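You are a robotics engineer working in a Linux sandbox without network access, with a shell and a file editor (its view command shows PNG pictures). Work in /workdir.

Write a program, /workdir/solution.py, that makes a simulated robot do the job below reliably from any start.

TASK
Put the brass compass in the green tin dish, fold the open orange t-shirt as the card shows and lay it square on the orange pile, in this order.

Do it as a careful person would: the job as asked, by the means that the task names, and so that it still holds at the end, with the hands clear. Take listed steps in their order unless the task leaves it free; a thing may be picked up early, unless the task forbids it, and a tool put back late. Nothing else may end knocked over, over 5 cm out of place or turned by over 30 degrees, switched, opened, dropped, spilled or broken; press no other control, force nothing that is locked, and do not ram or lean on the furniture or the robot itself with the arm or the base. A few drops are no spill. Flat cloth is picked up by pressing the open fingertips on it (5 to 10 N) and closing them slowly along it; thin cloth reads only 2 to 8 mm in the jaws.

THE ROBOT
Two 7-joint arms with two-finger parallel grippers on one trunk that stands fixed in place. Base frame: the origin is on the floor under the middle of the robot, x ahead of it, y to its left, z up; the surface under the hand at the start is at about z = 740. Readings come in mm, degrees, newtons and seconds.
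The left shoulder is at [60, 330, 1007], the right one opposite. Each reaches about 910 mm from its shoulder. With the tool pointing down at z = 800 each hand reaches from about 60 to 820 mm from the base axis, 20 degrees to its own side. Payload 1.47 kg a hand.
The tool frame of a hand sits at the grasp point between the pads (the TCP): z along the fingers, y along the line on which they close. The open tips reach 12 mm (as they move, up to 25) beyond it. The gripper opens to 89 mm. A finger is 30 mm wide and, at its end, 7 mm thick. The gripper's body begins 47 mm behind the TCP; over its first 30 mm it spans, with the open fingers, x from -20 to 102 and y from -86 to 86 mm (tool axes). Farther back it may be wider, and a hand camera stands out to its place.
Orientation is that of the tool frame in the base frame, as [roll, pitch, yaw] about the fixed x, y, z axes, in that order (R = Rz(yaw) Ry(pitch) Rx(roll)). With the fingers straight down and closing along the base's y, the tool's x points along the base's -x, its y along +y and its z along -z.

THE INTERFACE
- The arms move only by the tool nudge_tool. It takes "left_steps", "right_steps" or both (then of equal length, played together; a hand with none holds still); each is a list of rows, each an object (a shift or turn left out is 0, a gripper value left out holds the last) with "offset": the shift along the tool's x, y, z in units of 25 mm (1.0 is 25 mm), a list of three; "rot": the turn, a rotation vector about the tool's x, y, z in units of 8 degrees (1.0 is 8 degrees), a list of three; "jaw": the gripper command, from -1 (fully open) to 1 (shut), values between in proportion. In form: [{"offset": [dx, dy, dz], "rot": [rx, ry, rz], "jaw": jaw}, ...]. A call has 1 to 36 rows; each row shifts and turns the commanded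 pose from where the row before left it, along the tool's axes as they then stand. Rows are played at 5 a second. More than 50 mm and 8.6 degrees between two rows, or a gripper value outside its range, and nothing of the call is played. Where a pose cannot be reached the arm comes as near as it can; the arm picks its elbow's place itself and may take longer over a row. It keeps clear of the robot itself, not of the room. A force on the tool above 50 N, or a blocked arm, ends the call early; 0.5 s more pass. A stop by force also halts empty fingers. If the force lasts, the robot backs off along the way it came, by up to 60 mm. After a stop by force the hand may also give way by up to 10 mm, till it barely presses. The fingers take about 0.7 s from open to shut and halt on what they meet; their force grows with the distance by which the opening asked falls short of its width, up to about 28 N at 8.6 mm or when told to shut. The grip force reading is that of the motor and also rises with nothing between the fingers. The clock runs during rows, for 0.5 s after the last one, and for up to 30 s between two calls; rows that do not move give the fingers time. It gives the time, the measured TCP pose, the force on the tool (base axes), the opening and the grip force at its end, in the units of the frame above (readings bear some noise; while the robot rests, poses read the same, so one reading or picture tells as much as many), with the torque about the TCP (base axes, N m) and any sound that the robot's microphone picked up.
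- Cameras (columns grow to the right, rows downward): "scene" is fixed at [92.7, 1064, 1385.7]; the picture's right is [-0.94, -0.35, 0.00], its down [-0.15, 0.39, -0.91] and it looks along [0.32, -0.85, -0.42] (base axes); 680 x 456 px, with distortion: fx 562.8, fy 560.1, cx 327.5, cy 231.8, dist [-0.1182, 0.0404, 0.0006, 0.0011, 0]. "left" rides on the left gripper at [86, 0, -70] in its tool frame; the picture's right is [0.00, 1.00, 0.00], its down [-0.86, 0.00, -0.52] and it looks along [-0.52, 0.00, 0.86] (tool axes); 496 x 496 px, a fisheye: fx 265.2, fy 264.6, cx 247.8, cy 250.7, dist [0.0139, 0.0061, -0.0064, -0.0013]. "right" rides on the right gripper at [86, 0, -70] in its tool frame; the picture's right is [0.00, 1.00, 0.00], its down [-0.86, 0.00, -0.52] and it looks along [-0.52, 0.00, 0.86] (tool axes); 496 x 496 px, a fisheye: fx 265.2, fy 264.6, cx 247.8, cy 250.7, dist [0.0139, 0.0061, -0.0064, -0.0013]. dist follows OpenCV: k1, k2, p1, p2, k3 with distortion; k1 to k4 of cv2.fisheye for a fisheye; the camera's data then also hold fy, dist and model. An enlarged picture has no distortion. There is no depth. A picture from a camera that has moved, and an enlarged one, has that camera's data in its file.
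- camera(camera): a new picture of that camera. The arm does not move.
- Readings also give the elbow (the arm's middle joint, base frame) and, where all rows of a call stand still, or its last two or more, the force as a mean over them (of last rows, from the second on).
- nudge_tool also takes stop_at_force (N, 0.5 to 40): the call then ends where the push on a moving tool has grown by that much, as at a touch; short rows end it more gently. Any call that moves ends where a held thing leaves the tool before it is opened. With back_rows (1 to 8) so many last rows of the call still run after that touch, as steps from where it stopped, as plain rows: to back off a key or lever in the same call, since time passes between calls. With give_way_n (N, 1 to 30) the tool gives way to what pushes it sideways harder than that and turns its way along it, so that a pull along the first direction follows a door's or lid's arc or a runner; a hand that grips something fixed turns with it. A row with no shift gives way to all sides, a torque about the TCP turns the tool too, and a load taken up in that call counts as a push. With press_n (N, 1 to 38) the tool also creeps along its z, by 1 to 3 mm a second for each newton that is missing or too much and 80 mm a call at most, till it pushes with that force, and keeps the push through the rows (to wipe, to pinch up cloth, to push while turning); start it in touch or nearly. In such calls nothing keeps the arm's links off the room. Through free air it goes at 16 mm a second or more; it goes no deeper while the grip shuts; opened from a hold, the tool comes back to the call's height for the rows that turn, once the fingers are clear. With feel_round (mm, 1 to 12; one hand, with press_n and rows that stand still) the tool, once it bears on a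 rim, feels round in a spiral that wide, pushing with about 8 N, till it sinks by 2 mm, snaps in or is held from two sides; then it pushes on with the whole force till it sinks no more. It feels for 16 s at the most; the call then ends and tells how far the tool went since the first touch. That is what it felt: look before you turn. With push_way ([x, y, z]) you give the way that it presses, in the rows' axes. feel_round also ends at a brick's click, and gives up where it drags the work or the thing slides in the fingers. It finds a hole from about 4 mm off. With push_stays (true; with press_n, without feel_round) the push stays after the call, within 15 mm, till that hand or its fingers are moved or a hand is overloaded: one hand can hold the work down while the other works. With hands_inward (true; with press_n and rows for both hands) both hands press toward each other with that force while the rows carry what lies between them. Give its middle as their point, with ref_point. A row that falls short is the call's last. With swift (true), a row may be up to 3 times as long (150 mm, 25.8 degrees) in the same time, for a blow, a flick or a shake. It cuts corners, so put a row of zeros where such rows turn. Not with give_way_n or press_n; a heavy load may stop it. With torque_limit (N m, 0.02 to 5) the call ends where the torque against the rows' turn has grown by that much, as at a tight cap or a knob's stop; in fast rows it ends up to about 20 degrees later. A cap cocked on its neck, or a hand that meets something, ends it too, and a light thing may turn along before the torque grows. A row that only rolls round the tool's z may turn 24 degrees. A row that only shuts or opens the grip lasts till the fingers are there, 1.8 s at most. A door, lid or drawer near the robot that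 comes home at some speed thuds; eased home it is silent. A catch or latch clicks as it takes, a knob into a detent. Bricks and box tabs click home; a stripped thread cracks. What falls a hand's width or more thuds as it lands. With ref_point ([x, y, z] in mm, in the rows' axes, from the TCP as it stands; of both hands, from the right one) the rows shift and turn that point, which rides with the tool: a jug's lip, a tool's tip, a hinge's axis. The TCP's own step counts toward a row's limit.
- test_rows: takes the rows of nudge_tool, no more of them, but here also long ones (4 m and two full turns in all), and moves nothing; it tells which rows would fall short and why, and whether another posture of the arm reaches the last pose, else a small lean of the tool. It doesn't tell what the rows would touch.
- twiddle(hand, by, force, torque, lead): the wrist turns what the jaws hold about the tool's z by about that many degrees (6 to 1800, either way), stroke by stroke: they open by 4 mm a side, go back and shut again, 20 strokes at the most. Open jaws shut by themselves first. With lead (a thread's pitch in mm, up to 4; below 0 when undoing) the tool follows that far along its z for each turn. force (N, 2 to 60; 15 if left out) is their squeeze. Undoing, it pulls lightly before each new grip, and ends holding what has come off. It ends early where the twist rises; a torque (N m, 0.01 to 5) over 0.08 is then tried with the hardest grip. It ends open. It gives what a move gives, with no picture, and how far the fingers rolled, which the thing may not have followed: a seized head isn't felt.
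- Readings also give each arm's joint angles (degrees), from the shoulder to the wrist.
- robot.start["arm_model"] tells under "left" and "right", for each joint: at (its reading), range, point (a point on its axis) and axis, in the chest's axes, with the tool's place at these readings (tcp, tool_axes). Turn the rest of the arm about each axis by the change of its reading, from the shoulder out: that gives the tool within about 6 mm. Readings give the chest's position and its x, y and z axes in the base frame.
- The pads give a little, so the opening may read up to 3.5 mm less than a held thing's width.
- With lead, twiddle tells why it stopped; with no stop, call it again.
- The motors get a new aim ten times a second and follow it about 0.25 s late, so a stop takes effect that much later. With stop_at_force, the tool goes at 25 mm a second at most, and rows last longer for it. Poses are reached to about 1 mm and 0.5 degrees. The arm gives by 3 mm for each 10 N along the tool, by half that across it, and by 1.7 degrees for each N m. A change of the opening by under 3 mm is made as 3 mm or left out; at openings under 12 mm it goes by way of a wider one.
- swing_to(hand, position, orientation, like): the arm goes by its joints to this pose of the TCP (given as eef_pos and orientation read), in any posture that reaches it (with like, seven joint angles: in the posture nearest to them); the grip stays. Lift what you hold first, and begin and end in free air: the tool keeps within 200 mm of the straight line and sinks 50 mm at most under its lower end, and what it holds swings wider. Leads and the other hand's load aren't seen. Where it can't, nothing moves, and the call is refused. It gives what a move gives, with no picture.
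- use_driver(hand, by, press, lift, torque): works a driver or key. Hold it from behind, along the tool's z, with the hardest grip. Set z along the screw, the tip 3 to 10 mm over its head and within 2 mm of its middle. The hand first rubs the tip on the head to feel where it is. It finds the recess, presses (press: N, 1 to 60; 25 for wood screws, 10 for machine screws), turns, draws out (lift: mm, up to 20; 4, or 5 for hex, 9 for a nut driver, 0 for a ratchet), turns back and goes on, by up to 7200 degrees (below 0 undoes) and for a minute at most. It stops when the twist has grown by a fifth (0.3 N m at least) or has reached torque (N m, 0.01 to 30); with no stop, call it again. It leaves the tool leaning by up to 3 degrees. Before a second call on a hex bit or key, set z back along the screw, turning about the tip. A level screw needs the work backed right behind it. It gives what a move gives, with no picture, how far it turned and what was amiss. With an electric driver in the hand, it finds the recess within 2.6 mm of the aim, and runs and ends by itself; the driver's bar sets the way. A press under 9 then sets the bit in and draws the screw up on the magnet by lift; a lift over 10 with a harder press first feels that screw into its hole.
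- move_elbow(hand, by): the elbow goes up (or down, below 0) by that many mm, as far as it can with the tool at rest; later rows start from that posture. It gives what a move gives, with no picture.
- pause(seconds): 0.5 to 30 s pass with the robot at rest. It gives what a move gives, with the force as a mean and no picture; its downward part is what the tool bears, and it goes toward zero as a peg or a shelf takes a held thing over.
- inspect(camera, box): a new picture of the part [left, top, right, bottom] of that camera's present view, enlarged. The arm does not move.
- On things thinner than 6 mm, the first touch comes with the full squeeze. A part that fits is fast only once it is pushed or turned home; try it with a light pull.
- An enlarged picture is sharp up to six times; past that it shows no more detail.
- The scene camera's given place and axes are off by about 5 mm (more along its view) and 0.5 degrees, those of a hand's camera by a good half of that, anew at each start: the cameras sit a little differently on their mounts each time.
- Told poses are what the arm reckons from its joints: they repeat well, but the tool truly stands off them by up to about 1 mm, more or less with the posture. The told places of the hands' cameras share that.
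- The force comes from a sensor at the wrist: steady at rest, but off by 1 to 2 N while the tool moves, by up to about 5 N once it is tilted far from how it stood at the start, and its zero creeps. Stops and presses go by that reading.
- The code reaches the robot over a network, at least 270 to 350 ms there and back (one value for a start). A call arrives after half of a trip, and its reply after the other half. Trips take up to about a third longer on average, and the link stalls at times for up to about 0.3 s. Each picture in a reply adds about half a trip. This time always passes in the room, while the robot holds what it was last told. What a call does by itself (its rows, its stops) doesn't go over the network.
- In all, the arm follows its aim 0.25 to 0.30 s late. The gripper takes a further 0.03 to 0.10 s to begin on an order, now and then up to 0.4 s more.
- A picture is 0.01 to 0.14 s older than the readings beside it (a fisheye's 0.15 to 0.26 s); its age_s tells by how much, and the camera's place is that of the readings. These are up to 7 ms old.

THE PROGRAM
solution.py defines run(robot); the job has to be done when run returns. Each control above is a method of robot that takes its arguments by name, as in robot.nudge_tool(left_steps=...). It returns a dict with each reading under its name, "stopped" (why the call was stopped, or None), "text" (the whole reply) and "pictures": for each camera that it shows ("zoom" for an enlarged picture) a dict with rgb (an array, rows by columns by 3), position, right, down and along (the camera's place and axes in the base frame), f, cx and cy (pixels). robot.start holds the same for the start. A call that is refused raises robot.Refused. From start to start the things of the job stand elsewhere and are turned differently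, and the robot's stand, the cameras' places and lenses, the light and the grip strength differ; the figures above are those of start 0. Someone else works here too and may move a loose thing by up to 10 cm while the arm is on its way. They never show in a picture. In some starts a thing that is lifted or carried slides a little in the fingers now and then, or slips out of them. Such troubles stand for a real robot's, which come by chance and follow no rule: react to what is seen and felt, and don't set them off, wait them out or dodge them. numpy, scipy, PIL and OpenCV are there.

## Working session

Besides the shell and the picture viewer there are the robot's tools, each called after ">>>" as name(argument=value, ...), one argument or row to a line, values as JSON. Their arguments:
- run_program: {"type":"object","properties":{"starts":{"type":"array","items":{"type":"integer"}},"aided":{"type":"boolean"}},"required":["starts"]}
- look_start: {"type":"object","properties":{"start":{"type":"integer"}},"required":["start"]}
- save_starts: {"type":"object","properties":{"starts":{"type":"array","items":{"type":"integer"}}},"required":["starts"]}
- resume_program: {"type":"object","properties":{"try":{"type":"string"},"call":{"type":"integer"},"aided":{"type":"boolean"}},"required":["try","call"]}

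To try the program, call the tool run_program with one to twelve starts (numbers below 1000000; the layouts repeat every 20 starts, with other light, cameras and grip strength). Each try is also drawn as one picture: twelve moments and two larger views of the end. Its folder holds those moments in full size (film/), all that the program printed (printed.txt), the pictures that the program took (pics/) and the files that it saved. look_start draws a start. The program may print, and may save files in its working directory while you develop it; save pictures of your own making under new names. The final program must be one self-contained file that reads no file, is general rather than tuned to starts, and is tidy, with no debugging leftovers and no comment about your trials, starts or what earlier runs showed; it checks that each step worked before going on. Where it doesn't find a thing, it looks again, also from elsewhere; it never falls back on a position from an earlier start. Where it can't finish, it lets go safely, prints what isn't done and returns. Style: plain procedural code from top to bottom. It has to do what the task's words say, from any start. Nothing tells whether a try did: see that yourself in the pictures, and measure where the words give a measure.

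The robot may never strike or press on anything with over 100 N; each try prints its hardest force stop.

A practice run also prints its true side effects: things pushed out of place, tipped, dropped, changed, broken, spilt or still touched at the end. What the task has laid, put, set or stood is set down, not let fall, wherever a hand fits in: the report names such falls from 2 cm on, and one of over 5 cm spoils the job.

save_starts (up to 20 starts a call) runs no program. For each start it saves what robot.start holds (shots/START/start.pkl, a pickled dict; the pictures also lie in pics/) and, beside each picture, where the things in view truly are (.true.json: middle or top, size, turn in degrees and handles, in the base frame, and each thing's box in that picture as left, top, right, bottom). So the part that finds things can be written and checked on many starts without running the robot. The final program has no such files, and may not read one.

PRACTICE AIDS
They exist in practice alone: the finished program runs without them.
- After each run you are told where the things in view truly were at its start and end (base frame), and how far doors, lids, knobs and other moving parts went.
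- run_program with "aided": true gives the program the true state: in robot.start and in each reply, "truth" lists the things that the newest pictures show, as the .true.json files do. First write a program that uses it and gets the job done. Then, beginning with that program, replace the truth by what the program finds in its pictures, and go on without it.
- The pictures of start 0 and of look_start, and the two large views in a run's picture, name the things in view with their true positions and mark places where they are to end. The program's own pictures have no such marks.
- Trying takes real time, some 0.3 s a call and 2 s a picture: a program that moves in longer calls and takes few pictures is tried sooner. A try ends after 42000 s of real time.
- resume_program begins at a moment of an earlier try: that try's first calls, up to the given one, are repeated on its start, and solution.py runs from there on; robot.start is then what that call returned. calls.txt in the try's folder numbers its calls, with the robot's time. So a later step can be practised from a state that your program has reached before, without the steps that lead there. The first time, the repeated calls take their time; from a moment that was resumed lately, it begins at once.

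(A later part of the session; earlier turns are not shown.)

```bash
cd /workdir && sed -n 1,520p solution.py
```

```text
"""Put the compass in the dish, fold the t-shirt and lay it on the pile.

The fold is the card's: both sides go to the back, then the hem goes behind the
collar. Each fold line is pinched up with both hands, lifted till the loose part
hangs, and laid down over that part, so the shirt stays face up throughout.

Lengths are in mm and angles in degrees. A place is (x, y, yaw) in the base
frame. A thing's own axes are u (for a shirt: from hem to collar) and v (left).
"""
import cv2
import numpy as np
from scipy.spatial.transform import Rotation

TABLE = 740.0
SHOULDERS = {"left": np.array([60.0, 330.0, 1007.0]), "right": np.array([60.0, -330.0, 1007.0])}
SIDES = {"left": 1, "right": -1}
FINGER = 25.0        # from the TCP to the shut fingertips
WIDE = 89.0          # the gripper's full opening

COMPASS_WIDTH, COMPASS_HEIGHT = 50.0, 19.0
DISH_HEIGHT = 20.0
PILE_HEIGHT = 42.0   # nominal; it is felt before the shirt is laid on it
FOLD_V = 76.0        # the side folds, from the shirt's middle line
FOLD_U = 219.0       # the cross fold, from the hem

# Left halves of outlines, as (u, v).
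OPEN_HALF = [(-1, 0), (-1, 166), (259, 166), (247, 203), (337, 260), (400, 157),
             (433, 68), (445, 54), (434, 30), (431, 0)]
FOLDED_HALF = [(-1, 0), (-1, FOLD_V + 3), (422, FOLD_V + 2), (426, 68), (437, 54), (424, 30), (421, 0)]
PILE_HALF = [(-114, 0), (-112, 56), (-105, 78), (-88, 88), (80, 91), (90, 82), (98, 60),
             (107, 50), (98, 25), (96, 0)]
DISH_HALF = [(-51, 0), (-51, 50), (-40, 60), (40, 60), (51, 50), (51, 0)]
RIM_HALF = [(-9, 0), (-9, 23), (9, 23), (9, 0)]
DIAL_HALF = [(-23 * np.cos(a), 23 * np.sin(a)) for a in np.linspace(0, np.pi, 13)]


class Unfinished(Exception):
    """The job can't go on; the message says why."""


# ---------------------------------------------------------------- geometry

def turn(axis, angle):
    return Rotation.from_euler(axis, angle, degrees=True).as_matrix()


def at(place, u, v, z):
    """The base-frame point that lies at (u, v) of a place, at height z."""
    c, s = np.cos(np.radians(place[2])), np.sin(np.radians(place[2]))
    return np.stack(np.broadcast_arrays(place[0] + c * u - s * v, place[1] + s * u + c * v, z), -1)


def own(place, points):
    """The (u, v) of base-frame points in a place's axes."""
    return (np.asarray(points)[..., :2] - place[:2]) @ turn("z", place[2])[:2, :2]


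def outline(left_half, right_half=None):
    right = np.array(right_half or left_half, float)[-2:0:-1] * [1, -1]
    return np.vstack([np.array(left_half, float), right])


def depth_inside(thing, place, point):
    """How far a point lies inside a thing's outline (below 0: outside)."""
    u, v = own(place, point)
    return cv2.pointPolygonTest(thing["outline"].astype(np.float32), (float(u), float(v)), True)


# ---------------------------------------------------------------- seeing

def orangeness(rgb):
    red, green = rgb[..., 0] + 1, rgb[..., 1]
    return np.where(red > 70, np.clip((0.76 - green / red) / 0.12, -2, 2), np.nan)


def greenness(rgb):
    red, green, blue = rgb[..., 0], rgb[..., 1], rgb[..., 2]
    return np.clip(((green - 0.8 * red - 0.2 * blue) / (green + 20) - 0.09) / 0.06, -2, 2)


def whiteness(rgb):
    return (rgb.min(-1) - 160) / 70


def brassness(rgb):
    red, green, blue = rgb[..., 0] + 10, rgb[..., 1], rgb[..., 2]
    return np.clip(np.minimum.reduce([(green - blue) / red - 0.33, 4 * (green / red - 0.59),
                                      (red - 110) / 300]) / 0.08, -2, 2)


def describe(name, shape, tone, height, band, yaws, least=0.75, exact_from=-np.inf):
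    """What a thing looks like from above: its outline, at that height over what it lies on,
    has that tone inside and lacks it for `band` mm outside, along the `least` share of it.
    Only the outline left of v = `exact_from` is exact enough to take the thing's place from."""
    return {"name": name, "outline": shape, "tone": tone, "height": height, "band": band,
            "yaws": yaws, "least": least, "exact_from": exact_from}


UPRIGHT = range(-44, 45, 4)
OPEN_SHIRT = describe("open t-shirt", outline(OPEN_HALF), orangeness, 3, 16, UPRIGHT)
HALF_SHIRT = describe("half-folded t-shirt", outline(OPEN_HALF, FOLDED_HALF), orangeness, 5, 16, UPRIGHT,
                      least=0.72, exact_from=-70)
STRIP = describe("t-shirt with its sides in", outline(FOLDED_HALF), orangeness, 8, 16, UPRIGHT)
PILE = describe("pile", outline(PILE_HALF), orangeness, PILE_HEIGHT - 9, 14, UPRIGHT)
DISH = describe("dish", outline(DISH_HALF), greenness, 14, 9, range(-90, 90, 10), 0.68)
COMPASS = describe("compass", outline(DIAL_HALF), whiteness, COMPASS_HEIGHT, 4, [0], 0.66)
COMPASS_FACE_DOWN = describe("compass", outline(DIAL_HALF) * 1.09, brassness, COMPASS_HEIGHT, 6, [0], 0.72)
COMPASS_ON_EDGE = describe("compass", outline(RIM_HALF), brassness, 36, 6, range(-90, 90, 15), 0.8)
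ANY_LOOK = [COMPASS, COMPASS_FACE_DOWN, COMPASS_ON_EDGE]


def sample(picture, values, points):
    """A per-pixel map of a hand camera's picture, read at base-frame points (nan: unseen)."""
    rays = points - picture["position"]
    x, y, z = (rays @ np.array(picture[axis]) for axis in ("right", "down", "along"))
    radius = np.hypot(x, y) + 1e-9
    angle = np.arctan2(radius, z)
    scale = angle * (1 + sum(k * angle ** (2 * i + 2) for i, k in enumerate(picture["dist"]))) / radius
    column = picture["cx"] + picture["f"] * x * scale
    row = picture["cy"] + picture["fy"] * y * scale
    read = cv2.remap(values.astype(np.float32), column.astype(np.float32), row.astype(np.float32),
                     cv2.INTER_LINEAR, borderValue=np.nan)
    own_gripper = row > 0.8 * values.shape[0]
    return np.where((angle > 1.05) | own_gripper, np.nan, read)


def tone_map(picture, thing):
    return thing["tone"](picture["rgb"].astype(np.float32))


def candidates(picture, thing, z, near, within):
    """The places that match a thing's outline best, in a view straightened onto the plane z."""
    step = thing["band"] / 3
    size = int((np.linalg.norm(thing["outline"], axis=1).max() + thing["band"]) / step) + 1
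    count = int(within / step)
    axis = np.arange(-count - size, count + size + 1) * step
    ground = at((near[0], near[1], 0), axis[:, None], axis[None, :], z)
    view = np.clip(np.nan_to_num(sample(picture, tone_map(picture, thing), ground)), -1, 1)
    scores = []
    for yaw in thing["yaws"]:
        corners = at((0, 0, yaw), *thing["outline"].T, 0)[:, 1::-1] / step + size
        shape = np.zeros((2 * size + 1, 2 * size + 1), np.uint8)
        cv2.fillPoly(shape, [np.round(corners * 16).astype(np.int32)], 1, shift=4)
        brush = cv2.getStructuringElement(cv2.MORPH_ELLIPSE, (7, 7))
        inner, outer = shape - cv2.erode(shape, brush), cv2.dilate(shape, brush) - shape
        pattern = (inner / inner.sum() - outer / outer.sum()).astype(np.float32)
        scores.append(cv2.matchTemplate(view, pattern, cv2.TM_CCORR))
    best, best_yaw = np.max(scores, 0), np.argmax(scores, 0)
    places = []
    for _ in range(5):
        i, j = np.unravel_index(best.argmax(), best.shape)
        places.append(np.array([near[0] + (i - count) * step, near[1] + (j - count) * step,
                                thing["yaws"][best_yaw[i, j]]]))
        best[max(i - 12, 0):i + 13, max(j - 12, 0):j + 13] = -np.inf
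    return places


def rim_points(shape, spacing):
    """Points along an outline, with its outward normals there."""
    points, normals = [], []
    for start, end in zip(shape, np.roll(shape, -1, 0)):
        length = np.linalg.norm(end - start)
        count = max(int(length / spacing), 1)
        for share in (np.arange(count) + 0.5) / count:
            points.append(start + share * (end - start))
            normals.append(np.array([start[1] - end[1], end[0] - start[0]]) / length)
    return np.array(points), np.array(normals)


def edge_offsets(pictures, thing, place, z, reach):
    """For the outline's points in view: (u, v), normal, and how far outside of them
    the thing's edge lies (nan where there is none within reach)."""
    points, normals = rim_points(thing["outline"], thing["band"] / 2)
    width = int(np.clip(thing["band"] / 3, 2, 4))
    steps = np.arange(-reach - width, reach + width) + 0.5
    lines = points[:, None] + normals[:, None] * steps[:, None]
    kernel = np.r_[np.ones(width), -np.ones(width)] / width
    found = []
    for picture in pictures:
        profiles = sample(picture, tone_map(picture, thing), at(place, lines[..., 0], lines[..., 1], z))
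        drops = np.lib.stride_tricks.sliding_window_view(profiles, 2 * width, axis=1) @ kernel
        seen = ~np.isnan(drops).any(1)
        offsets = np.where(drops[seen].max(1) > 0.45, drops[seen].argmax(1) - reach, np.nan)
        found.append(np.column_stack([points[seen], normals[seen], offsets]))
    found = np.vstack(found)
    return found[:, :2], found[:, 2:4], found[:, 4]


def fit(pictures, thing, place, z):
    """Settle an outline on the edges near it. Gives the place, and the shares of the
    outline that are in view and, of those, that lie on an edge."""
    place = np.array(place, float)
    band = thing["band"]
    size = np.linalg.norm(thing["outline"], axis=1).max()
    for reach in (band + 2, band + 2, band // 2 + 2, band // 2 + 2):
        points, normals, offsets = edge_offsets(pictures, thing, place, z, reach)
        hit = ~np.isnan(offsets) & (points[:, 1] > thing["exact_from"])
        (u, v), (nu, nv) = points[hit].T, normals[hit].T
        effect = np.column_stack([nu, nv, (u * nv - v * nu) / size])
        change = np.zeros(3)
        for _ in range(5):
            weight = 1 / (1 + ((offsets[hit] - effect @ change) / (reach / 3)) ** 2)
            change = np.linalg.solve(effect.T * weight @ effect + 0.1 * np.eye(3), effect.T * weight @ offsets[hit])
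        place = np.r_[at(place, change[0], change[1], 0)[:2], place[2] + np.degrees(change[2] / size)]
    in_view = len(offsets) / len(rim_points(thing["outline"], band / 2)[0])
    on_edge = np.sum(np.abs(offsets) <= band / 2 + 1) / max(len(offsets), 1)
    return place, in_view, on_edge


def best_fit(picture, thing, z, near, within):
    fits = [fit([picture], thing, place, z) for place in candidates(picture, thing, z, near, within)]
    return max(fits, key=lambda result: result[1] * result[2])


def locate(picture, thing, near, within, support=TABLE):
    """A thing's place in a picture, or None."""
    place, in_view, on_edge = best_fit(picture, thing, support + thing["height"], near, within)
    return place if in_view > 0.7 and on_edge > thing["least"] else None


def moved(picture, shift):
    return {**picture, "position": np.array(picture["position"]) + shift}


def moved_ahead(picture, distance):
    return moved(picture, distance * np.array(picture["along"]))


def camera_error(picture, thing, near, within):
    """How far ahead of its given place a camera truly sits, judged by the size at which it shows a thing."""
    z = TABLE + thing["height"]
    place, in_view, _ = best_fit(picture, thing, z, near, within)
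    if in_view < 0.7:
        return 0
    misfits = {}
    for distance in range(-20, 21, 2):
        view = [moved_ahead(picture, distance)]
        offsets = edge_offsets(view, thing, fit(view, thing, place, z)[0], z, 12)[2]
        misfits[distance] = np.mean(np.fmin(np.abs(offsets), 6))
    best = min(misfits, key=misfits.get)
    return best if misfits[best] < 2.5 else 0


def locate_compass(picture, looks, pile, near, within):
    """The compass's place with the height of what it lies on, as (x, y, yaw, z), and
    the first of these looks that it has. Both are None if it isn't seen."""
    for look in looks:
        best, compass = look["least"], None
        for support in (TABLE + PILE_HEIGHT, TABLE + 2):
            place, in_view, on_edge = best_fit(picture, look, support + look["height"], near, within)
            depth = depth_inside(PILE, pile, place)
            borne = depth > -18 if support > TABLE + 10 else depth < 0
            if borne and in_view > 0.7 and on_edge > best:
                best, compass = on_edge, np.r_[place, support]
        if compass is not None:
            return compass, look
    return None, None


def overhangs(picture, pile, z):
    """For each of the pile's four sides, how far the cloth reaches beyond it at points along it."""
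    points, normals = rim_points(PILE["outline"], 7)
    lines = points[:, None] + normals[:, None] * np.arange(-40, 40)[:, None]
    tones = sample(picture, tone_map(picture, PILE), at(pile, lines[..., 0], lines[..., 1], z))
    cloth = tones > np.nanmedian(tones[:, :25]) - 0.8
    beyond = np.cumprod(cloth[:, 40:], axis=1).sum(1)
    short = np.cumprod(~cloth[:, 39::-1], axis=1).sum(1)
    seen = ~np.isnan(tones[:, :40]).any(1)
    return [(beyond - short)[seen & (normals @ way > 0.9)] for way in ((1, 0), (-1, 0), (0, 1), (0, -1))]


def print_middle(picture, place, us, z):
    """The (u, v) of the white chest print between two values of u, or None if there is none."""
    u, v = np.meshgrid(np.arange(*us, 2.0), np.arange(-70, 71, 2.0))
    white = sample(picture, tone_map(picture, PILE), at(place, u, v, z)) < -0.3
    return np.array([u[white].mean(), v[white].mean()]) if white.sum() > 200 else None


# ---------------------------------------------------------------- moving

readings = {}        # the robot's latest
camera_errors = {hand: np.zeros(3) for hand in SIDES}    # in the tool's axes
ROWS_PER_CALL = 13

# Fingertip place, spin of the tool about the vertical, and the arm's posture there.
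STANCES = {
    ("left", "down"): ((420, 200, 1055), 0, (-7, -15, 20, 118, 5, 76, -162)),
    ("right", "down"): ((400, -180, 1020), 0, (25, -15, 0, 125, 0, 70, -152)),
    ("left", "looking back"): ((560, 320, 1055), 180, (0, 5, 10, 95, 0, 80, 10)),
    ("right", "looking back"): ((520, 10, 1055), 180, (38, 20, 0, 80, 0, 80, 38)),
    ("left", "looking ahead"): ((420, 320, 1055), 0, (-15, -15, 10, 120, 0, 76, -165)),
    ("right", "looking ahead"): ((420, 10, 1055), 0, (44, 0, 0, 100, 0, 80, -136)),
    ("right", "along"): ((350, -140, 950), -180, (45, -5, 0, 130, 0, 55, 40)),
    ("left", "across"): ((480, 300, 920), 270, (10, -4, 0, 126, 18, 54, 98)),
    ("right", "across"): ((450, -80, 920), 90, (36, 17, 0, 101, 16, 56, 111)),
}


def tool(yaw, spin=0, lean=0):
    """Fingers down and closing along v, then spun about the vertical, then leaning toward +u."""
    return turn("z", yaw) @ turn("y", -lean) @ turn("z", spin) @ np.diag([-1.0, 1.0, -1.0])


def axes(hand):
    return Rotation.from_euler("xyz", readings[hand + "_orientation"], degrees=True).as_matrix()


def tip(hand):
    return np.array(readings[hand + "_eef_pos"]) + FINGER * axes(hand)[:, 2]


def gap(hand):
    return readings[hand + "_finger_gap"]


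def jaw(opening):
    return float(np.clip(1 - 2 * opening / WIDE, -1, 1))


def lean_to_reach(targets, yaw):
    """The least lean along u at which each (hand, fingertip point) is in easy reach."""
    def strain(lean):
        worst = 0
        for hand, point in targets:
            wrist = point - 272 * tool(yaw, 0, lean)[:, 2] - SHOULDERS[hand]
            out = np.hypot(wrist[0], wrist[1])
            worst = max(worst, 200 - out, out - 62 - np.sqrt(649 ** 2 - wrist[2] ** 2))
        return worst
    return min(sorted(range(-14, 31), key=abs), key=strain)


def play(robot, rows, **options):
    """Play each hand's rows and keep the readings. Tells whether the robot took the call."""
    try:
        readings.update(robot.nudge_tool(**{hand + "_steps": rows[hand] for hand in rows}, **options))
        return True
    except robot.Refused:
        readings.update(robot.pause(seconds=0.5))
        return False


def in_steps(paths, step):
    """The hands' paths, from where they are, cut into equally many short steps."""
    poses = {hand: [(tip(hand), axes(hand), None)] for hand in paths}
    for leg in zip(*paths.values()):
        legs, count = {}, 1
        for hand, (point, rotation, opening) in zip(paths, leg):
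            start, start_rotation, _ = poses[hand][-1]
            swing = Rotation.from_matrix(start_rotation.T @ rotation).as_rotvec()
            legs[hand] = (start, point - start, start_rotation, swing, opening)
            count = max(count, np.linalg.norm(point - start) / step, np.degrees(np.linalg.norm(swing)) / 7)
        count = int(np.ceil(count))
        for hand, (start, shift, start_rotation, swing, opening) in legs.items():
            for share in np.arange(1, count + 1) / count:
                rotation = start_rotation @ Rotation.from_rotvec(share * swing).as_matrix()
                poses[hand].append((start + share * shift, rotation, opening))
    return {hand: poses[hand][1:] for hand in paths}


def rows_through(hand, poses):
    rows, before, old = [], tip(hand), axes(hand)
    for after, new, opening in poses:
        shift = (after - FINGER * new[:, 2]) - (before - FINGER * old[:, 2])
        rows.append({"offset": (old.T @ shift / 25).tolist(), "jaw": jaw(opening),
                     "rot": (Rotation.from_matrix(old.T @ new).as_rotvec(degrees=True) / 8).tolist()})
        before, old = after, new
    return rows


def move(robot, paths, step=40, **options):
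    """Take the hands together through their lists of (fingertip point, axes, opening),
    at `step` mm a row. Tells whether they got to the end."""
    poses, lead = in_steps(paths, step), next(iter(paths))
    done = refusals = 0
    while done < len(poses[lead]) and refusals < 3:
        part = {hand: poses[hand][done:done + ROWS_PER_CALL] for hand in paths}
        if play(robot, {hand: rows_through(hand, part[hand]) for hand in paths}, **options):
            if readings["stopped"]:
                return False
            done += ROWS_PER_CALL
        else:
            refusals += 1
            done += int(np.argmin([np.linalg.norm(point - tip(lead)) for point, _, _ in part[lead]]))
    return all(np.linalg.norm(tip(hand) - paths[hand][-1][0]) < 10 for hand in paths)


def grip(robot, hands, openings, **options):
    """Work the fingers alone, one opening a row. Tells whether the robot took the call."""
    return play(robot, {hand: [{"jaw": jaw(opening)} for opening in openings] for hand in hands}, **options)


def rise(robot, hands, height, opening):
    paths = {hand: [(np.r_[tip(hand)[:2], max(tip(hand)[2], height)], axes(hand), opening)] for hand in hands}
    move(robot, paths)


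def touch_down(robot, hands, lowest, opening):
    """Lower the hands gently till they meet something. Tells whether they did."""
    paths = {hand: [(np.r_[tip(hand)[:2], lowest], axes(hand), opening)] for hand in hands}
    move(robot, paths, step=4, stop_at_force=3)
    return bool(readings["stopped"])


def take_stance(robot, hand, name):
    point, spin, posture = STANCES[hand, name]
    rotation = tool(0, spin)
    readings.update(robot.swing_to(
        hand=hand, position=(np.array(point) - FINGER * rotation[:, 2]).tolist(), like=list(posture),
        orientation=Rotation.from_matrix(rotation).as_euler("xyz", degrees=True).tolist()))
    if np.linalg.norm(tip(hand) - point) > 30:
        raise Unfinished(f"the {hand} arm was held up on its way")


def photo(robot, hand):
    return moved(robot.camera(camera=hand)["pictures"][hand], axes(hand) @ camera_errors[hand])


def views(robot, hand, over, height):
    """Pictures from an empty hand above a point, then from other places around it."""
    for shift in ((0, 0), (90, 0), (0, 90), (0, -90), (-60, 0)):
        point = np.array([np.clip(over[0] + shift[0], 300, 620), over[1] + shift[1], height])
        if np.linalg.norm(point - tip(hand)) > 5 or gap(hand) < WIDE - 5:
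            move(robot, {hand: [(point, axes(hand), WIDE)]})
        yield photo(robot, hand)


def find(robot, hand, thing, over, near, within):
    for picture in views(robot, hand, over, TABLE + 280):
        place = locate(picture, thing, near, within)
        if place is not None:
            return place
    raise Unfinished(f"the {thing['name']} was not found")


# ---------------------------------------------------------------- the compass

RIGHT_OF_TABLE = np.array([400.0, -180.0])
PILE_AREA, DISH_AREA = ((450, -180), 260), ((550, -180), 330)    # where to search: middle and radius


def look_at_right_side(robot, pile=None):
    """The places of the pile, the dish and the compass, and which look the compass has."""
    dish = None
    for picture in views(robot, "right", RIGHT_OF_TABLE, TABLE + 280):
        pile = locate(picture, PILE, *PILE_AREA) if pile is None else pile
        dish = locate(picture, DISH, *DISH_AREA) if dish is None else dish
        if pile is None or dish is None:
            continue
        between = 0.4 * pile + 0.6 * dish
        for near, within in ((dish, 35), (between, 290)):
            compass, look = locate_compass(picture, [COMPASS], pile, near, within)
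            if compass is not None:
                return pile, dish, compass, look
    if pile is None or dish is None:
        raise Unfinished(f"the {'pile' if pile is None else 'dish'} was not found")
    # No dial shows, so the compass may have fallen over: look from closer by.
    for picture in views(robot, "right", between + [40, 0, 0], TABLE + 170):
        compass, look = locate_compass(picture, ANY_LOOK, pile, between, 150)
        if compass is not None:
            return pile, dish, compass, look
    raise Unfinished("the compass was not found")


def lies_in_dish(compass, dish):
    return depth_inside(DISH, dish, compass) > COMPASS_WIDTH / 2 - 2


def easy_yaw(yaw):
    """Of the two yaws that close the fingers along the same line, the one that suits the right wrist."""
    return (yaw + 135) % 180 - 135


def finger_room(place, compass, pile, dish):
    """How far the fingers, coming down at a place, stay from the dish's rim and the pile's edge."""
    room = []
    for side in (1, -1):
        sweep = [at(place, u, side * v, 0) for u in (-15, 0, 15) for v in (26, 45)]
        depths = [depth_inside(DISH, dish, point) for point in sweep]
        room.append(max(min(depths) - 5, -max(depths)))
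        if compass[3] < TABLE + 10:
            room += [-depth_inside(PILE, pile, point) for point in sweep]
    return min(room)


def grip_place(compass, look, pile, dish, misses):
    """Where to grip the compass: with room for the fingers, and else centred and straight.
    After each miss the next best place is taken."""
    choices = []
    for yaw in [easy_yaw(compass[2])] if look is COMPASS_ON_EDGE else range(-135, 31, 15):
        for shift in (0, -5, 5, -9, 9):
            place = np.r_[at((compass[0], compass[1], yaw), shift, 0, 0)[:2], yaw]
            room = min(finger_room(place, compass, pile, dish), 12)
            choices.append((abs(shift) / 3 + abs(yaw) / 100 - room, place))
    choices.sort(key=lambda choice: choice[0])
    return choices[misses % len(choices)][1]


def pick_compass(robot, compass, look, pile, dish, misses):
    """Tells whether the right hand holds the compass afterwards."""
    hover = TABLE + PILE_HEIGHT + 75
    place = grip_place(compass, look, pile, dish, misses)
    for _ in range(4):
        move(robot, {"right": [(at(place, 0, 0, hover), tool(place[2]), WIDE)]})
        aim = compass
        compass, look = locate_compass(photo(robot, "right"), ANY_LOOK, pile, aim, 130)
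        if compass is None:
            return False
        place = grip_place(compass, look, pile, dish, misses)
        if np.linalg.norm(compass[:2] - aim[:2]) < 12:
            break
    top = compass[3] + look["height"]
    move(robot, {"right": [(at(place, 0, 0, z), tool(place[2]), 74) for z in (top + 35, top + 8)]})
    blocked = touch_down(robot, ["right"], compass[3] + 2, 74)
    if not blocked or tip("right")[2] < top - 14:
        grip(robot, ["right"], [0])
        if abs(gap("right") - COMPASS_WIDTH) < 6:
            return True
        grip(robot, ["right"], [74])
    rise(robot, ["right"], hover, 74)
    return False
```

```bash
cd /workdir && sed -n 520,830p solution.py
```

```text
    return False


def place_compass(robot, dish):
    """Carry the compass low to the dish, which the left hand's camera watches, and set it down."""
    height = TABLE + PILE_HEIGHT + 10
    rise(robot, ["right"], height, 0)
    for _ in range(4):
        move(robot, {"right": [(at(dish, 0, 0, height), tool(easy_yaw(dish[2])), 0)]})
        seen = locate(photo(robot, "left"), DISH, dish, 130)
        if gap("right") < 30 or seen is None or np.linalg.norm(seen[:2] - dish[:2]) < 14:
            break
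        dish = seen
    if gap("right") > 30:
        move(robot, {"right": [(np.r_[tip("right")[:2], TABLE + DISH_HEIGHT + 14], axes("right"), 0)]})
        touch_down(robot, ["right"], TABLE, 0)
    grip(robot, ["right"], [62, 62])
    rise(robot, ["right"], TABLE + 140, 62)


def put_compass_in_dish(robot):
    misses = 0
    for _ in range(8):
        move(robot, {"right": [(np.r_[RIGHT_OF_TABLE, TABLE + 280], tool(0), WIDE)],
                     "left": [(np.array([450, 110, TABLE + 300]), tool(0), WIDE)]})
        pile, dish, compass, look = look_at_right_side(robot)
        if lies_in_dish(compass, dish):
            return pile, dish
        if pick_compass(robot, compass, look, pile, dish, misses):
            place_compass(robot, dish)
            misses = 0
        else:
            misses += 1
    raise Unfinished("the compass could not be brought into the dish")


def feel_pile_top(robot, pile):
    """The pile's place, and the height of its top."""
    expected = TABLE + PILE_HEIGHT
    for _ in range(3):
        move(robot, {"right": [(at(pile, 0, 0, expected + z), tool(0), 0) for z in (70, 25)]})
        felt = touch_down(robot, ["right"], expected - 25, 0)
        top, aim = tip("right")[2], pile
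        rise(robot, ["right"], TABLE + 140, 0)
        pile = find(robot, "right", PILE, RIGHT_OF_TABLE, aim, 125)
        if felt and np.linalg.norm(pile[:2] - aim[:2]) < 30:
            return pile, top
    raise Unfinished("the pile's top could not be felt")


# ---------------------------------------------------------------- the shirt

LEFT_OF_TABLE = np.array([420.0, 210.0])
HEM_AREA = ((280, 200), 200)

# Where each hand pinches: (u, v, spin of the tool). On a side fold, v counts from the fold line.
SIDE_GRIPS = {"left": (402, 4, 0), "right": (20, 0, -180)}
CROSS_GRIPS = {"left": (FOLD_U, FOLD_V - 14, 270), "right": (FOLD_U, 14 - FOLD_V, 90)}
SIDE_BITE, CROSS_BITE = 34, 50    # the openings from which the fingers gather the cloth
GATHERED = 3                      # the opening to which they close on it, less than its thickness
PRESS = 6.5                       # N
PAT_V = 82                        # how far from the pile's middle line the laid shoulders are patted in


def both_hold():
    return all(2.3 < gap(hand) < 15 for hand in SIDES)


def look_at_shirt(robot):
    """How far the shirt is folded, and its place (the middle of the hem)."""
    for picture in views(robot, "left", LEFT_OF_TABLE, TABLE + 315):
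        for stage in (OPEN_SHIRT, HALF_SHIRT, STRIP):
            place = locate(picture, stage, *HEM_AREA)
            if place is not None:
                if print_middle(picture, place, (220, 350), TABLE + stage["height"]) is None:
                    raise Unfinished("the t-shirt does not lie face up")
                return stage, place, picture
    raise Unfinished("the t-shirt was not found lying flat")


def pinch_line(robot, stage, place, overview, grips, bite):
    """Pinch up the cloth with both hands, each at its (u, v, spin, lean).
    Gives the shirt's place as seen from close by, or None if it isn't there or they don't both hold it."""
    z = TABLE + stage["height"]

    def poses(height):
        return {hand: [(at(place, u, v, z + height + 15 * abs(np.sin(np.radians(lean)))),
                        tool(place[2], spin, lean), bite)] for hand, (u, v, spin, lean) in grips.items()}

    if not move(robot, poses(90)):
        return None
    close_views = [photo(robot, hand) for hand in grips]
    seen, _, on_edge = fit(close_views, stage, place, z)
    if on_edge < 0.6:
        return None
    unmoved = np.linalg.norm(seen[:2] - place[:2]) < 10
    place = fit(close_views + [overview], stage, place, z)[0] if unmoved else seen
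    move(robot, poses(2))
    if grip(robot, grips, [bite] * 4 + [GATHERED] * 2, press_n=PRESS) and both_hold():
        move(robot, {hand: [(tip(hand) + [0, 0, 28], axes(hand), 0)] for hand in grips}, step=14)
        if both_hold():
            return place
        move(robot, poses(2), step=14)
    grip(robot, grips, [bite, bite])
    move(robot, poses(90))
    return None


def fold_side(robot, stage, place, overview, obstacles):
    """Fold the right side of the open shirt, or the left side of the half-folded one, to the back."""
    if stage is OPEN_SHIRT:
        # The lay-down drags the shirt flat and toward the middle of the table, as far as there is room.
        line, outward, height, run = -FOLD_V, -1, 172, 190
        end = max(np.clip(55 - place[1], -200, -110), own(place, obstacles)[:, 1].max() + 65)
        slide = (end - line) * np.tan(np.radians(place[2])) - 5
    else:
        # The first fold must stay on the table: no higher than the shirt is wide, and no drag.
        line, outward, height, run = FOLD_V, 1, 2 * FOLD_V - 14, 2 * FOLD_V - 10
        end, slide = line + 2, 0
    top = end - outward * run
    far_u = SIDE_GRIPS["left"][0]
    lean = lean_to_reach([("left", at(place, far_u, line, TABLE + 90)),
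                          ("left", at(place, far_u + slide, top, TABLE + height)),
                          ("left", at(place, far_u + slide, end + outward * 35, TABLE + 90))], place[2])
    grips = {hand: (u, line + v, spin, lean if hand == "left" else 0) for hand, (u, v, spin) in SIDE_GRIPS.items()}
    place = pinch_line(robot, stage, place, overview, grips, SIDE_BITE)
    if place is None:
        return
    held = {hand: (own(place, tip(hand))[0] + 2 * SIDES[hand] + slide, axes(hand)) for hand in grips}

    def through(*points):
        return {hand: [(at(place, u, v + SIDE_GRIPS[hand][1], TABLE + 2 + z), rotation, opening)
                       for v, z, opening in points] for hand, (u, rotation) in held.items()}

    move(robot, through((line + 0.8 * (top - line), 0.9 * height, 0), (top, height, 0), (top, height, 0)), step=22)
    if not both_hold():
        end = line
    move(robot, through((end - outward * 15, 25, 0), (end, 12, 0)), step=18)
    clear = end + outward * 35
    move(robot, through(*[(end, 12, 16)] * 3, (clear, 14, 16)), step=10)
    move(robot, through((clear, 90, SIDE_BITE)))
    move(robot, {"left": [(np.r_[LEFT_OF_TABLE, TABLE + 315], tool(0), WIDE)],
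                 "right": [(np.array(STANCES["right", "along"][0]), tool(0, -180), WIDE)]})


def fold_sides(robot, pile, dish):
    obstacles = np.vstack([at(pile, *PILE["outline"].T, 0), at(dish, *DISH["outline"].T, 0)])
    take_stance(robot, "right", "along")
    for _ in range(7):
        stage, place, overview = look_at_shirt(robot)
        if stage is STRIP:
            return place, overview
        fold_side(robot, stage, place, overview, obstacles)
    raise Unfinished("the sides could not be folded in")


def lay_line(pile):
    """The line along which the hands lay the shirt: the pile's middle line, trimmed a little."""
    return pile - [0, 0, 2]


def fold_onto_pile(robot, strip, overview, pile, pile_top):
    """Lift the strip by its middle, so that the hem hangs behind the collar, and lay it on the pile.
    Gives the pile's place, or None if the hands got no hold of the strip."""
    take_stance(robot, "left", "across")
    grips = {hand: (u, v, spin, 0) for hand, (u, v, spin) in CROSS_GRIPS.items()}
    strip = pinch_line(robot, STRIP, strip, overview, grips, CROSS_BITE)
    if strip is None:
        return None
    taut = {hand: own(strip, tip(hand))[1] + 2 * SIDES[hand] for hand in grips}

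    def carry(place, points, step, opening=0):
        """Take the fold through these (u, height over the pile) of a place."""
        paths = {hand: [] for hand in grips}
        for u, z in points:
            tips = [(hand, at(place, u, v, pile_top + z)) for hand, v in taut.items()]
            lean = lean_to_reach(tips, place[2])
            for hand, point in tips:
                paths[hand].append((point, tool(place[2], CROSS_GRIPS[hand][2], lean), opening))
        if not move(robot, paths, step=step):
            raise Unfinished("the hands were held up with the t-shirt")
        if opening == 0 and not both_hold():
            raise Unfinished("the t-shirt slipped from the fingers")

    # The hanging ends meet the pile at its collar end, and the fold is drawn on to the other end.
    hang = FOLD_U - CROSS_BITE / 2 + 7
    start, end, low = 169, -86, 18
    carry(strip, [(FOLD_U, hang + 15)], 20)
    for _ in range(3):
        carry(lay_line(pile), [(start, hang + 15), (start, hang)], 22)
        seen = locate(photo(robot, "right"), PILE, pile, 125)
        if seen is None or np.linalg.norm(seen[:2] - pile[:2]) < 15:
            break
        pile = seen
    line = lay_line(pile)
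    carry(line, [(start - 90, hang - 45), (end + 20, low + 16), (end, low)], 18)
    carry(line, [(end, low)] * 3 + [(end - 35, low + 4)], 10, opening=24)
    carry(line, [(end - 35, low + 55), (0, 180)], 40, opening=24)
    return pile


def fold_and_stack(robot, pile, dish, pile_top):
    for _ in range(3):
        strip, overview = fold_sides(robot, pile, dish)
        take_stance(robot, "right", "across")
        pile = find(robot, "right", PILE, at(pile, -60, 86, 0), pile, 125)
        laid_on = fold_onto_pile(robot, strip, overview, pile, pile_top)
        rise(robot, SIDES, TABLE + 190, WIDE)
        take_stance(robot, "left", "down")
        if laid_on is not None:
            take_stance(robot, "right", "down")
            return laid_on
    raise Unfinished("the t-shirt could not be picked up by its middle")


def look_at_stack(robot, pile, pile_top):
    """How far the laid shirt reaches beyond the pile's far, near, left and right side, and its print's middle."""
    z = pile_top + 14
    for picture in views(robot, "right", pile, TABLE + 300):
        sides = overhangs(picture, pile, z)
        if min(len(side) for side in sides) >= 8:
            return sides, print_middle(picture, pile, (-110, 20), z)
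    raise Unfinished("the folded t-shirt's edges were not seen on the pile")


def pat_shoulders_in(robot, pile, pile_top):
    """Push both shoulders in, just above the pile, with the backs of the open hands' inner fingers."""
    def through(*points):
        return {hand: [(at(pile, 79, side * (v + WIDE / 2 + 7), pile_top + z), tool(pile[2]), WIDE)
                       for v, z in points] for hand, side in SIDES.items()}

    if move(robot, through((130, 110), (130, -4))):
        move(robot, through((PAT_V, -4), (PAT_V, -4), (115, -4)), step=8)
    rise(robot, SIDES, pile_top + 110, WIDE)
    take_stance(robot, "left", "down")


def square_up(robot, pile, pile_top):
    """Pat the laid shirt in if it has spread, and measure it against the pile."""
    sides, middle = look_at_stack(robot, pile, pile_top)
    if max(np.percentile(side, 90) for side in sides[2:]) > 4:
        pat_shoulders_in(robot, pile, pile_top)
        sides, middle = look_at_stack(robot, pile, pile_top)
    off = max(np.abs(np.percentile(side, (50, 90))).max() for side in sides)
    out = max(np.percentile(side, 90) - np.median(side) for side in sides)
    if off > 25:
        raise Unfinished(f"an edge of the folded t-shirt is {off:.0f} mm off the pile's")
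    if out > 15:
        raise Unfinished(f"part of the folded t-shirt sticks out by {out:.0f} mm")
    if middle is None or abs(middle[1]) > 25:
        raise Unfinished("the folded t-shirt's front does not lie square on top")


# ---------------------------------------------------------------- the job

def check_camera(robot, hand):
    """Find how a hand's camera sits off its given place, from two opposite views of the open shirt:
    along its view by the shirt's size, and sideways by half of what the views disagree."""
    pictures = []
    for stance in ("looking back", "looking ahead"):
        take_stance(robot, hand, stance)
        pictures.append(photo(robot, hand))
    ahead = np.mean([camera_error(picture, OPEN_SHIRT, *HEM_AREA) for picture in pictures])
    error = ahead * np.array(pictures[-1]["along"])
    places = [locate(moved_ahead(picture, ahead), OPEN_SHIRT, *HEM_AREA) for picture in pictures]
    if all(place is not None for place in places):
        disagreement = at(places[0], FOLD_U, 0, 0) - at(places[1], FOLD_U, 0, 0)
        if np.linalg.norm(disagreement) < 25:
            error += disagreement / 2
    camera_errors[hand] = axes(hand).T @ error


def let_go(robot):
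    """Set down whatever the hands hold, and lift them clear."""
    holding = [hand for hand in SIDES if 1 < gap(hand) < 55 and readings[hand + "_gripper_force"] > 2]
    if holding:
        touch_down(robot, holding, TABLE + 5, 0)
        grip(robot, holding, [max(map(gap, holding)) + 15] * 2)
    for hand in SIDES:
        rise(robot, [hand], TABLE + 190, max(gap(hand), 20))


def run(robot):
    readings.update(robot.start)
    compass_job, shirt_job = "put the compass in the dish", "fold the t-shirt and lay it square on the pile"
    left_to_do = [compass_job, shirt_job]
    try:
        check_camera(robot, "left")
        check_camera(robot, "right")
        take_stance(robot, "right", "down")
        take_stance(robot, "left", "down")
        pile, dish = put_compass_in_dish(robot)
        left_to_do = [shirt_job]
        pile, pile_top = feel_pile_top(robot, pile)
        pile = fold_and_stack(robot, pile, dish, pile_top)
        square_up(robot, pile, pile_top)
        left_to_do = [compass_job]
        _, dish, compass, _ = look_at_right_side(robot, pile)
        if not lies_in_dish(compass, dish):
            raise Unfinished("it no longer lies there")
        print("Done: the compass is in the dish and the folded t-shirt lies on the pile.")
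    except (Unfinished, robot.Refused) as trouble:
        print(f"Not done: {'; '.join(left_to_do)} ({trouble}).")
        let_go(robot)
```

```bash
cd /workdir && ls; cat mk.sh; ls src; ls tries 2>/dev/null | tail -5; cat fin2.py
```

```text
__pycache__
data.py
dur.py
exp
fin.py
fin2.py
fl.py
geo.py
ik.py
meas.py
mk.sh
multi.py
old
ov.py
pics
rect.py
runs
sheet.py
shots
solution.py
src
start0
strip.py
strips.py
t1.py
t10.py
t11.py
t12.py
t13.py
t14.py
t15.py
t16.py
t17.py
t18.py
t19.py
t2.py
t20.py
t21.py
t22.py
t23.py
t24.py
t25.py
t26.py
t27.py
t28.py
t29.py
t3.py
t30.py
t31.py
t32.py
t33.py
t4.py
t5.py
t6.py
t7.py
t8.py
t9.py
view
#!/bin/bash
cd /workdir; cat src/a_head.py src/b_see.py src/c_move.py src/d_job.py "$@" > solution.py
a_head.py
b_see.py
c_move.py
d_job.py
dev.py
# fin2.py BATCH: finished outline (clean builds from 042 on), right camera corrected as the program does
import sys,warnings; warnings.simplefilter('ignore')
from rect import *
exec(open('fin.py').read().split("ims=[]; T=[]")[0])
ims=[]; T=[]
print('start | median edge L R far near | max L R far near | W L (median) W L (max) | bare pile max L R far near')
for d in runs(int(sys.argv[1])):
    k=int(d.split('start')[1]); t=pile_of(k); fs=sorted(glob.glob(d+'/pics/*_right.png')); P=[load(f) for f in fs[1:3]]; A=(g['OPEN_SHIRT'],(280,200),200)
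    a=np.mean([g['camera_error'](p,*A) for p in P]); pl=[g['locate'](g['moved_ahead'](p,a),*A) for p in P]
    e=a*np.array(P[1]['along'])+(g['at'](pl[0],219,0,0)-g['at'](pl[1],219,0,0))/2
    ends=[f for f in fs[-8:] if abs(load(f)['position'][2]-1135)<6]
    F,im=mask(g['moved'](load(ends[-1]),e),t,797); E=edges(F)
    B=edges(mask(g['moved'](load(fs[3]),e),t,773)[0])
    m=[np.median(x) for x in E]; M=[x.max() for x in E]; r=[*m,*M,m[0]+m[1],m[2]+m[3],M[0]+M[1],M[2]+M[3],*[x.max() for x in B]]; T.append(r)
    print(k,*['%4.0f'%x+(' |' if i%4==3 else '') for i,x in enumerate(r)],'side out %.0f'%max((np.array(M)-m)[[0,1,3]]),'edge off %.0f'%np.abs(np.array(M)-[94.5,94.5,114.5,114.5]).max(),'pat' if len(ends)>1 else '')
    im=cv2.resize(im.astype(np.uint8),None,fx=.6,fy=.6,interpolation=cv2.INTER_AREA); q=.6/s
    cv2.rectangle(im,(int((135-94.5)*q),int((170-114.5)*q)),(int((135+94.5)*q),int((170+114.5)*q)),(0,0,255),1); im=im[30:380].copy(); cv2.putText(im,str(k),(5,20),0,.7,(0,0,255),2); ims.append(im)
print('mean',*['%4.0f'%x+(' |' if i%4==3 else '') for i,x in enumerate(np.mean(T,0))])
save('view/a.jpg',grid(ims,6))
```

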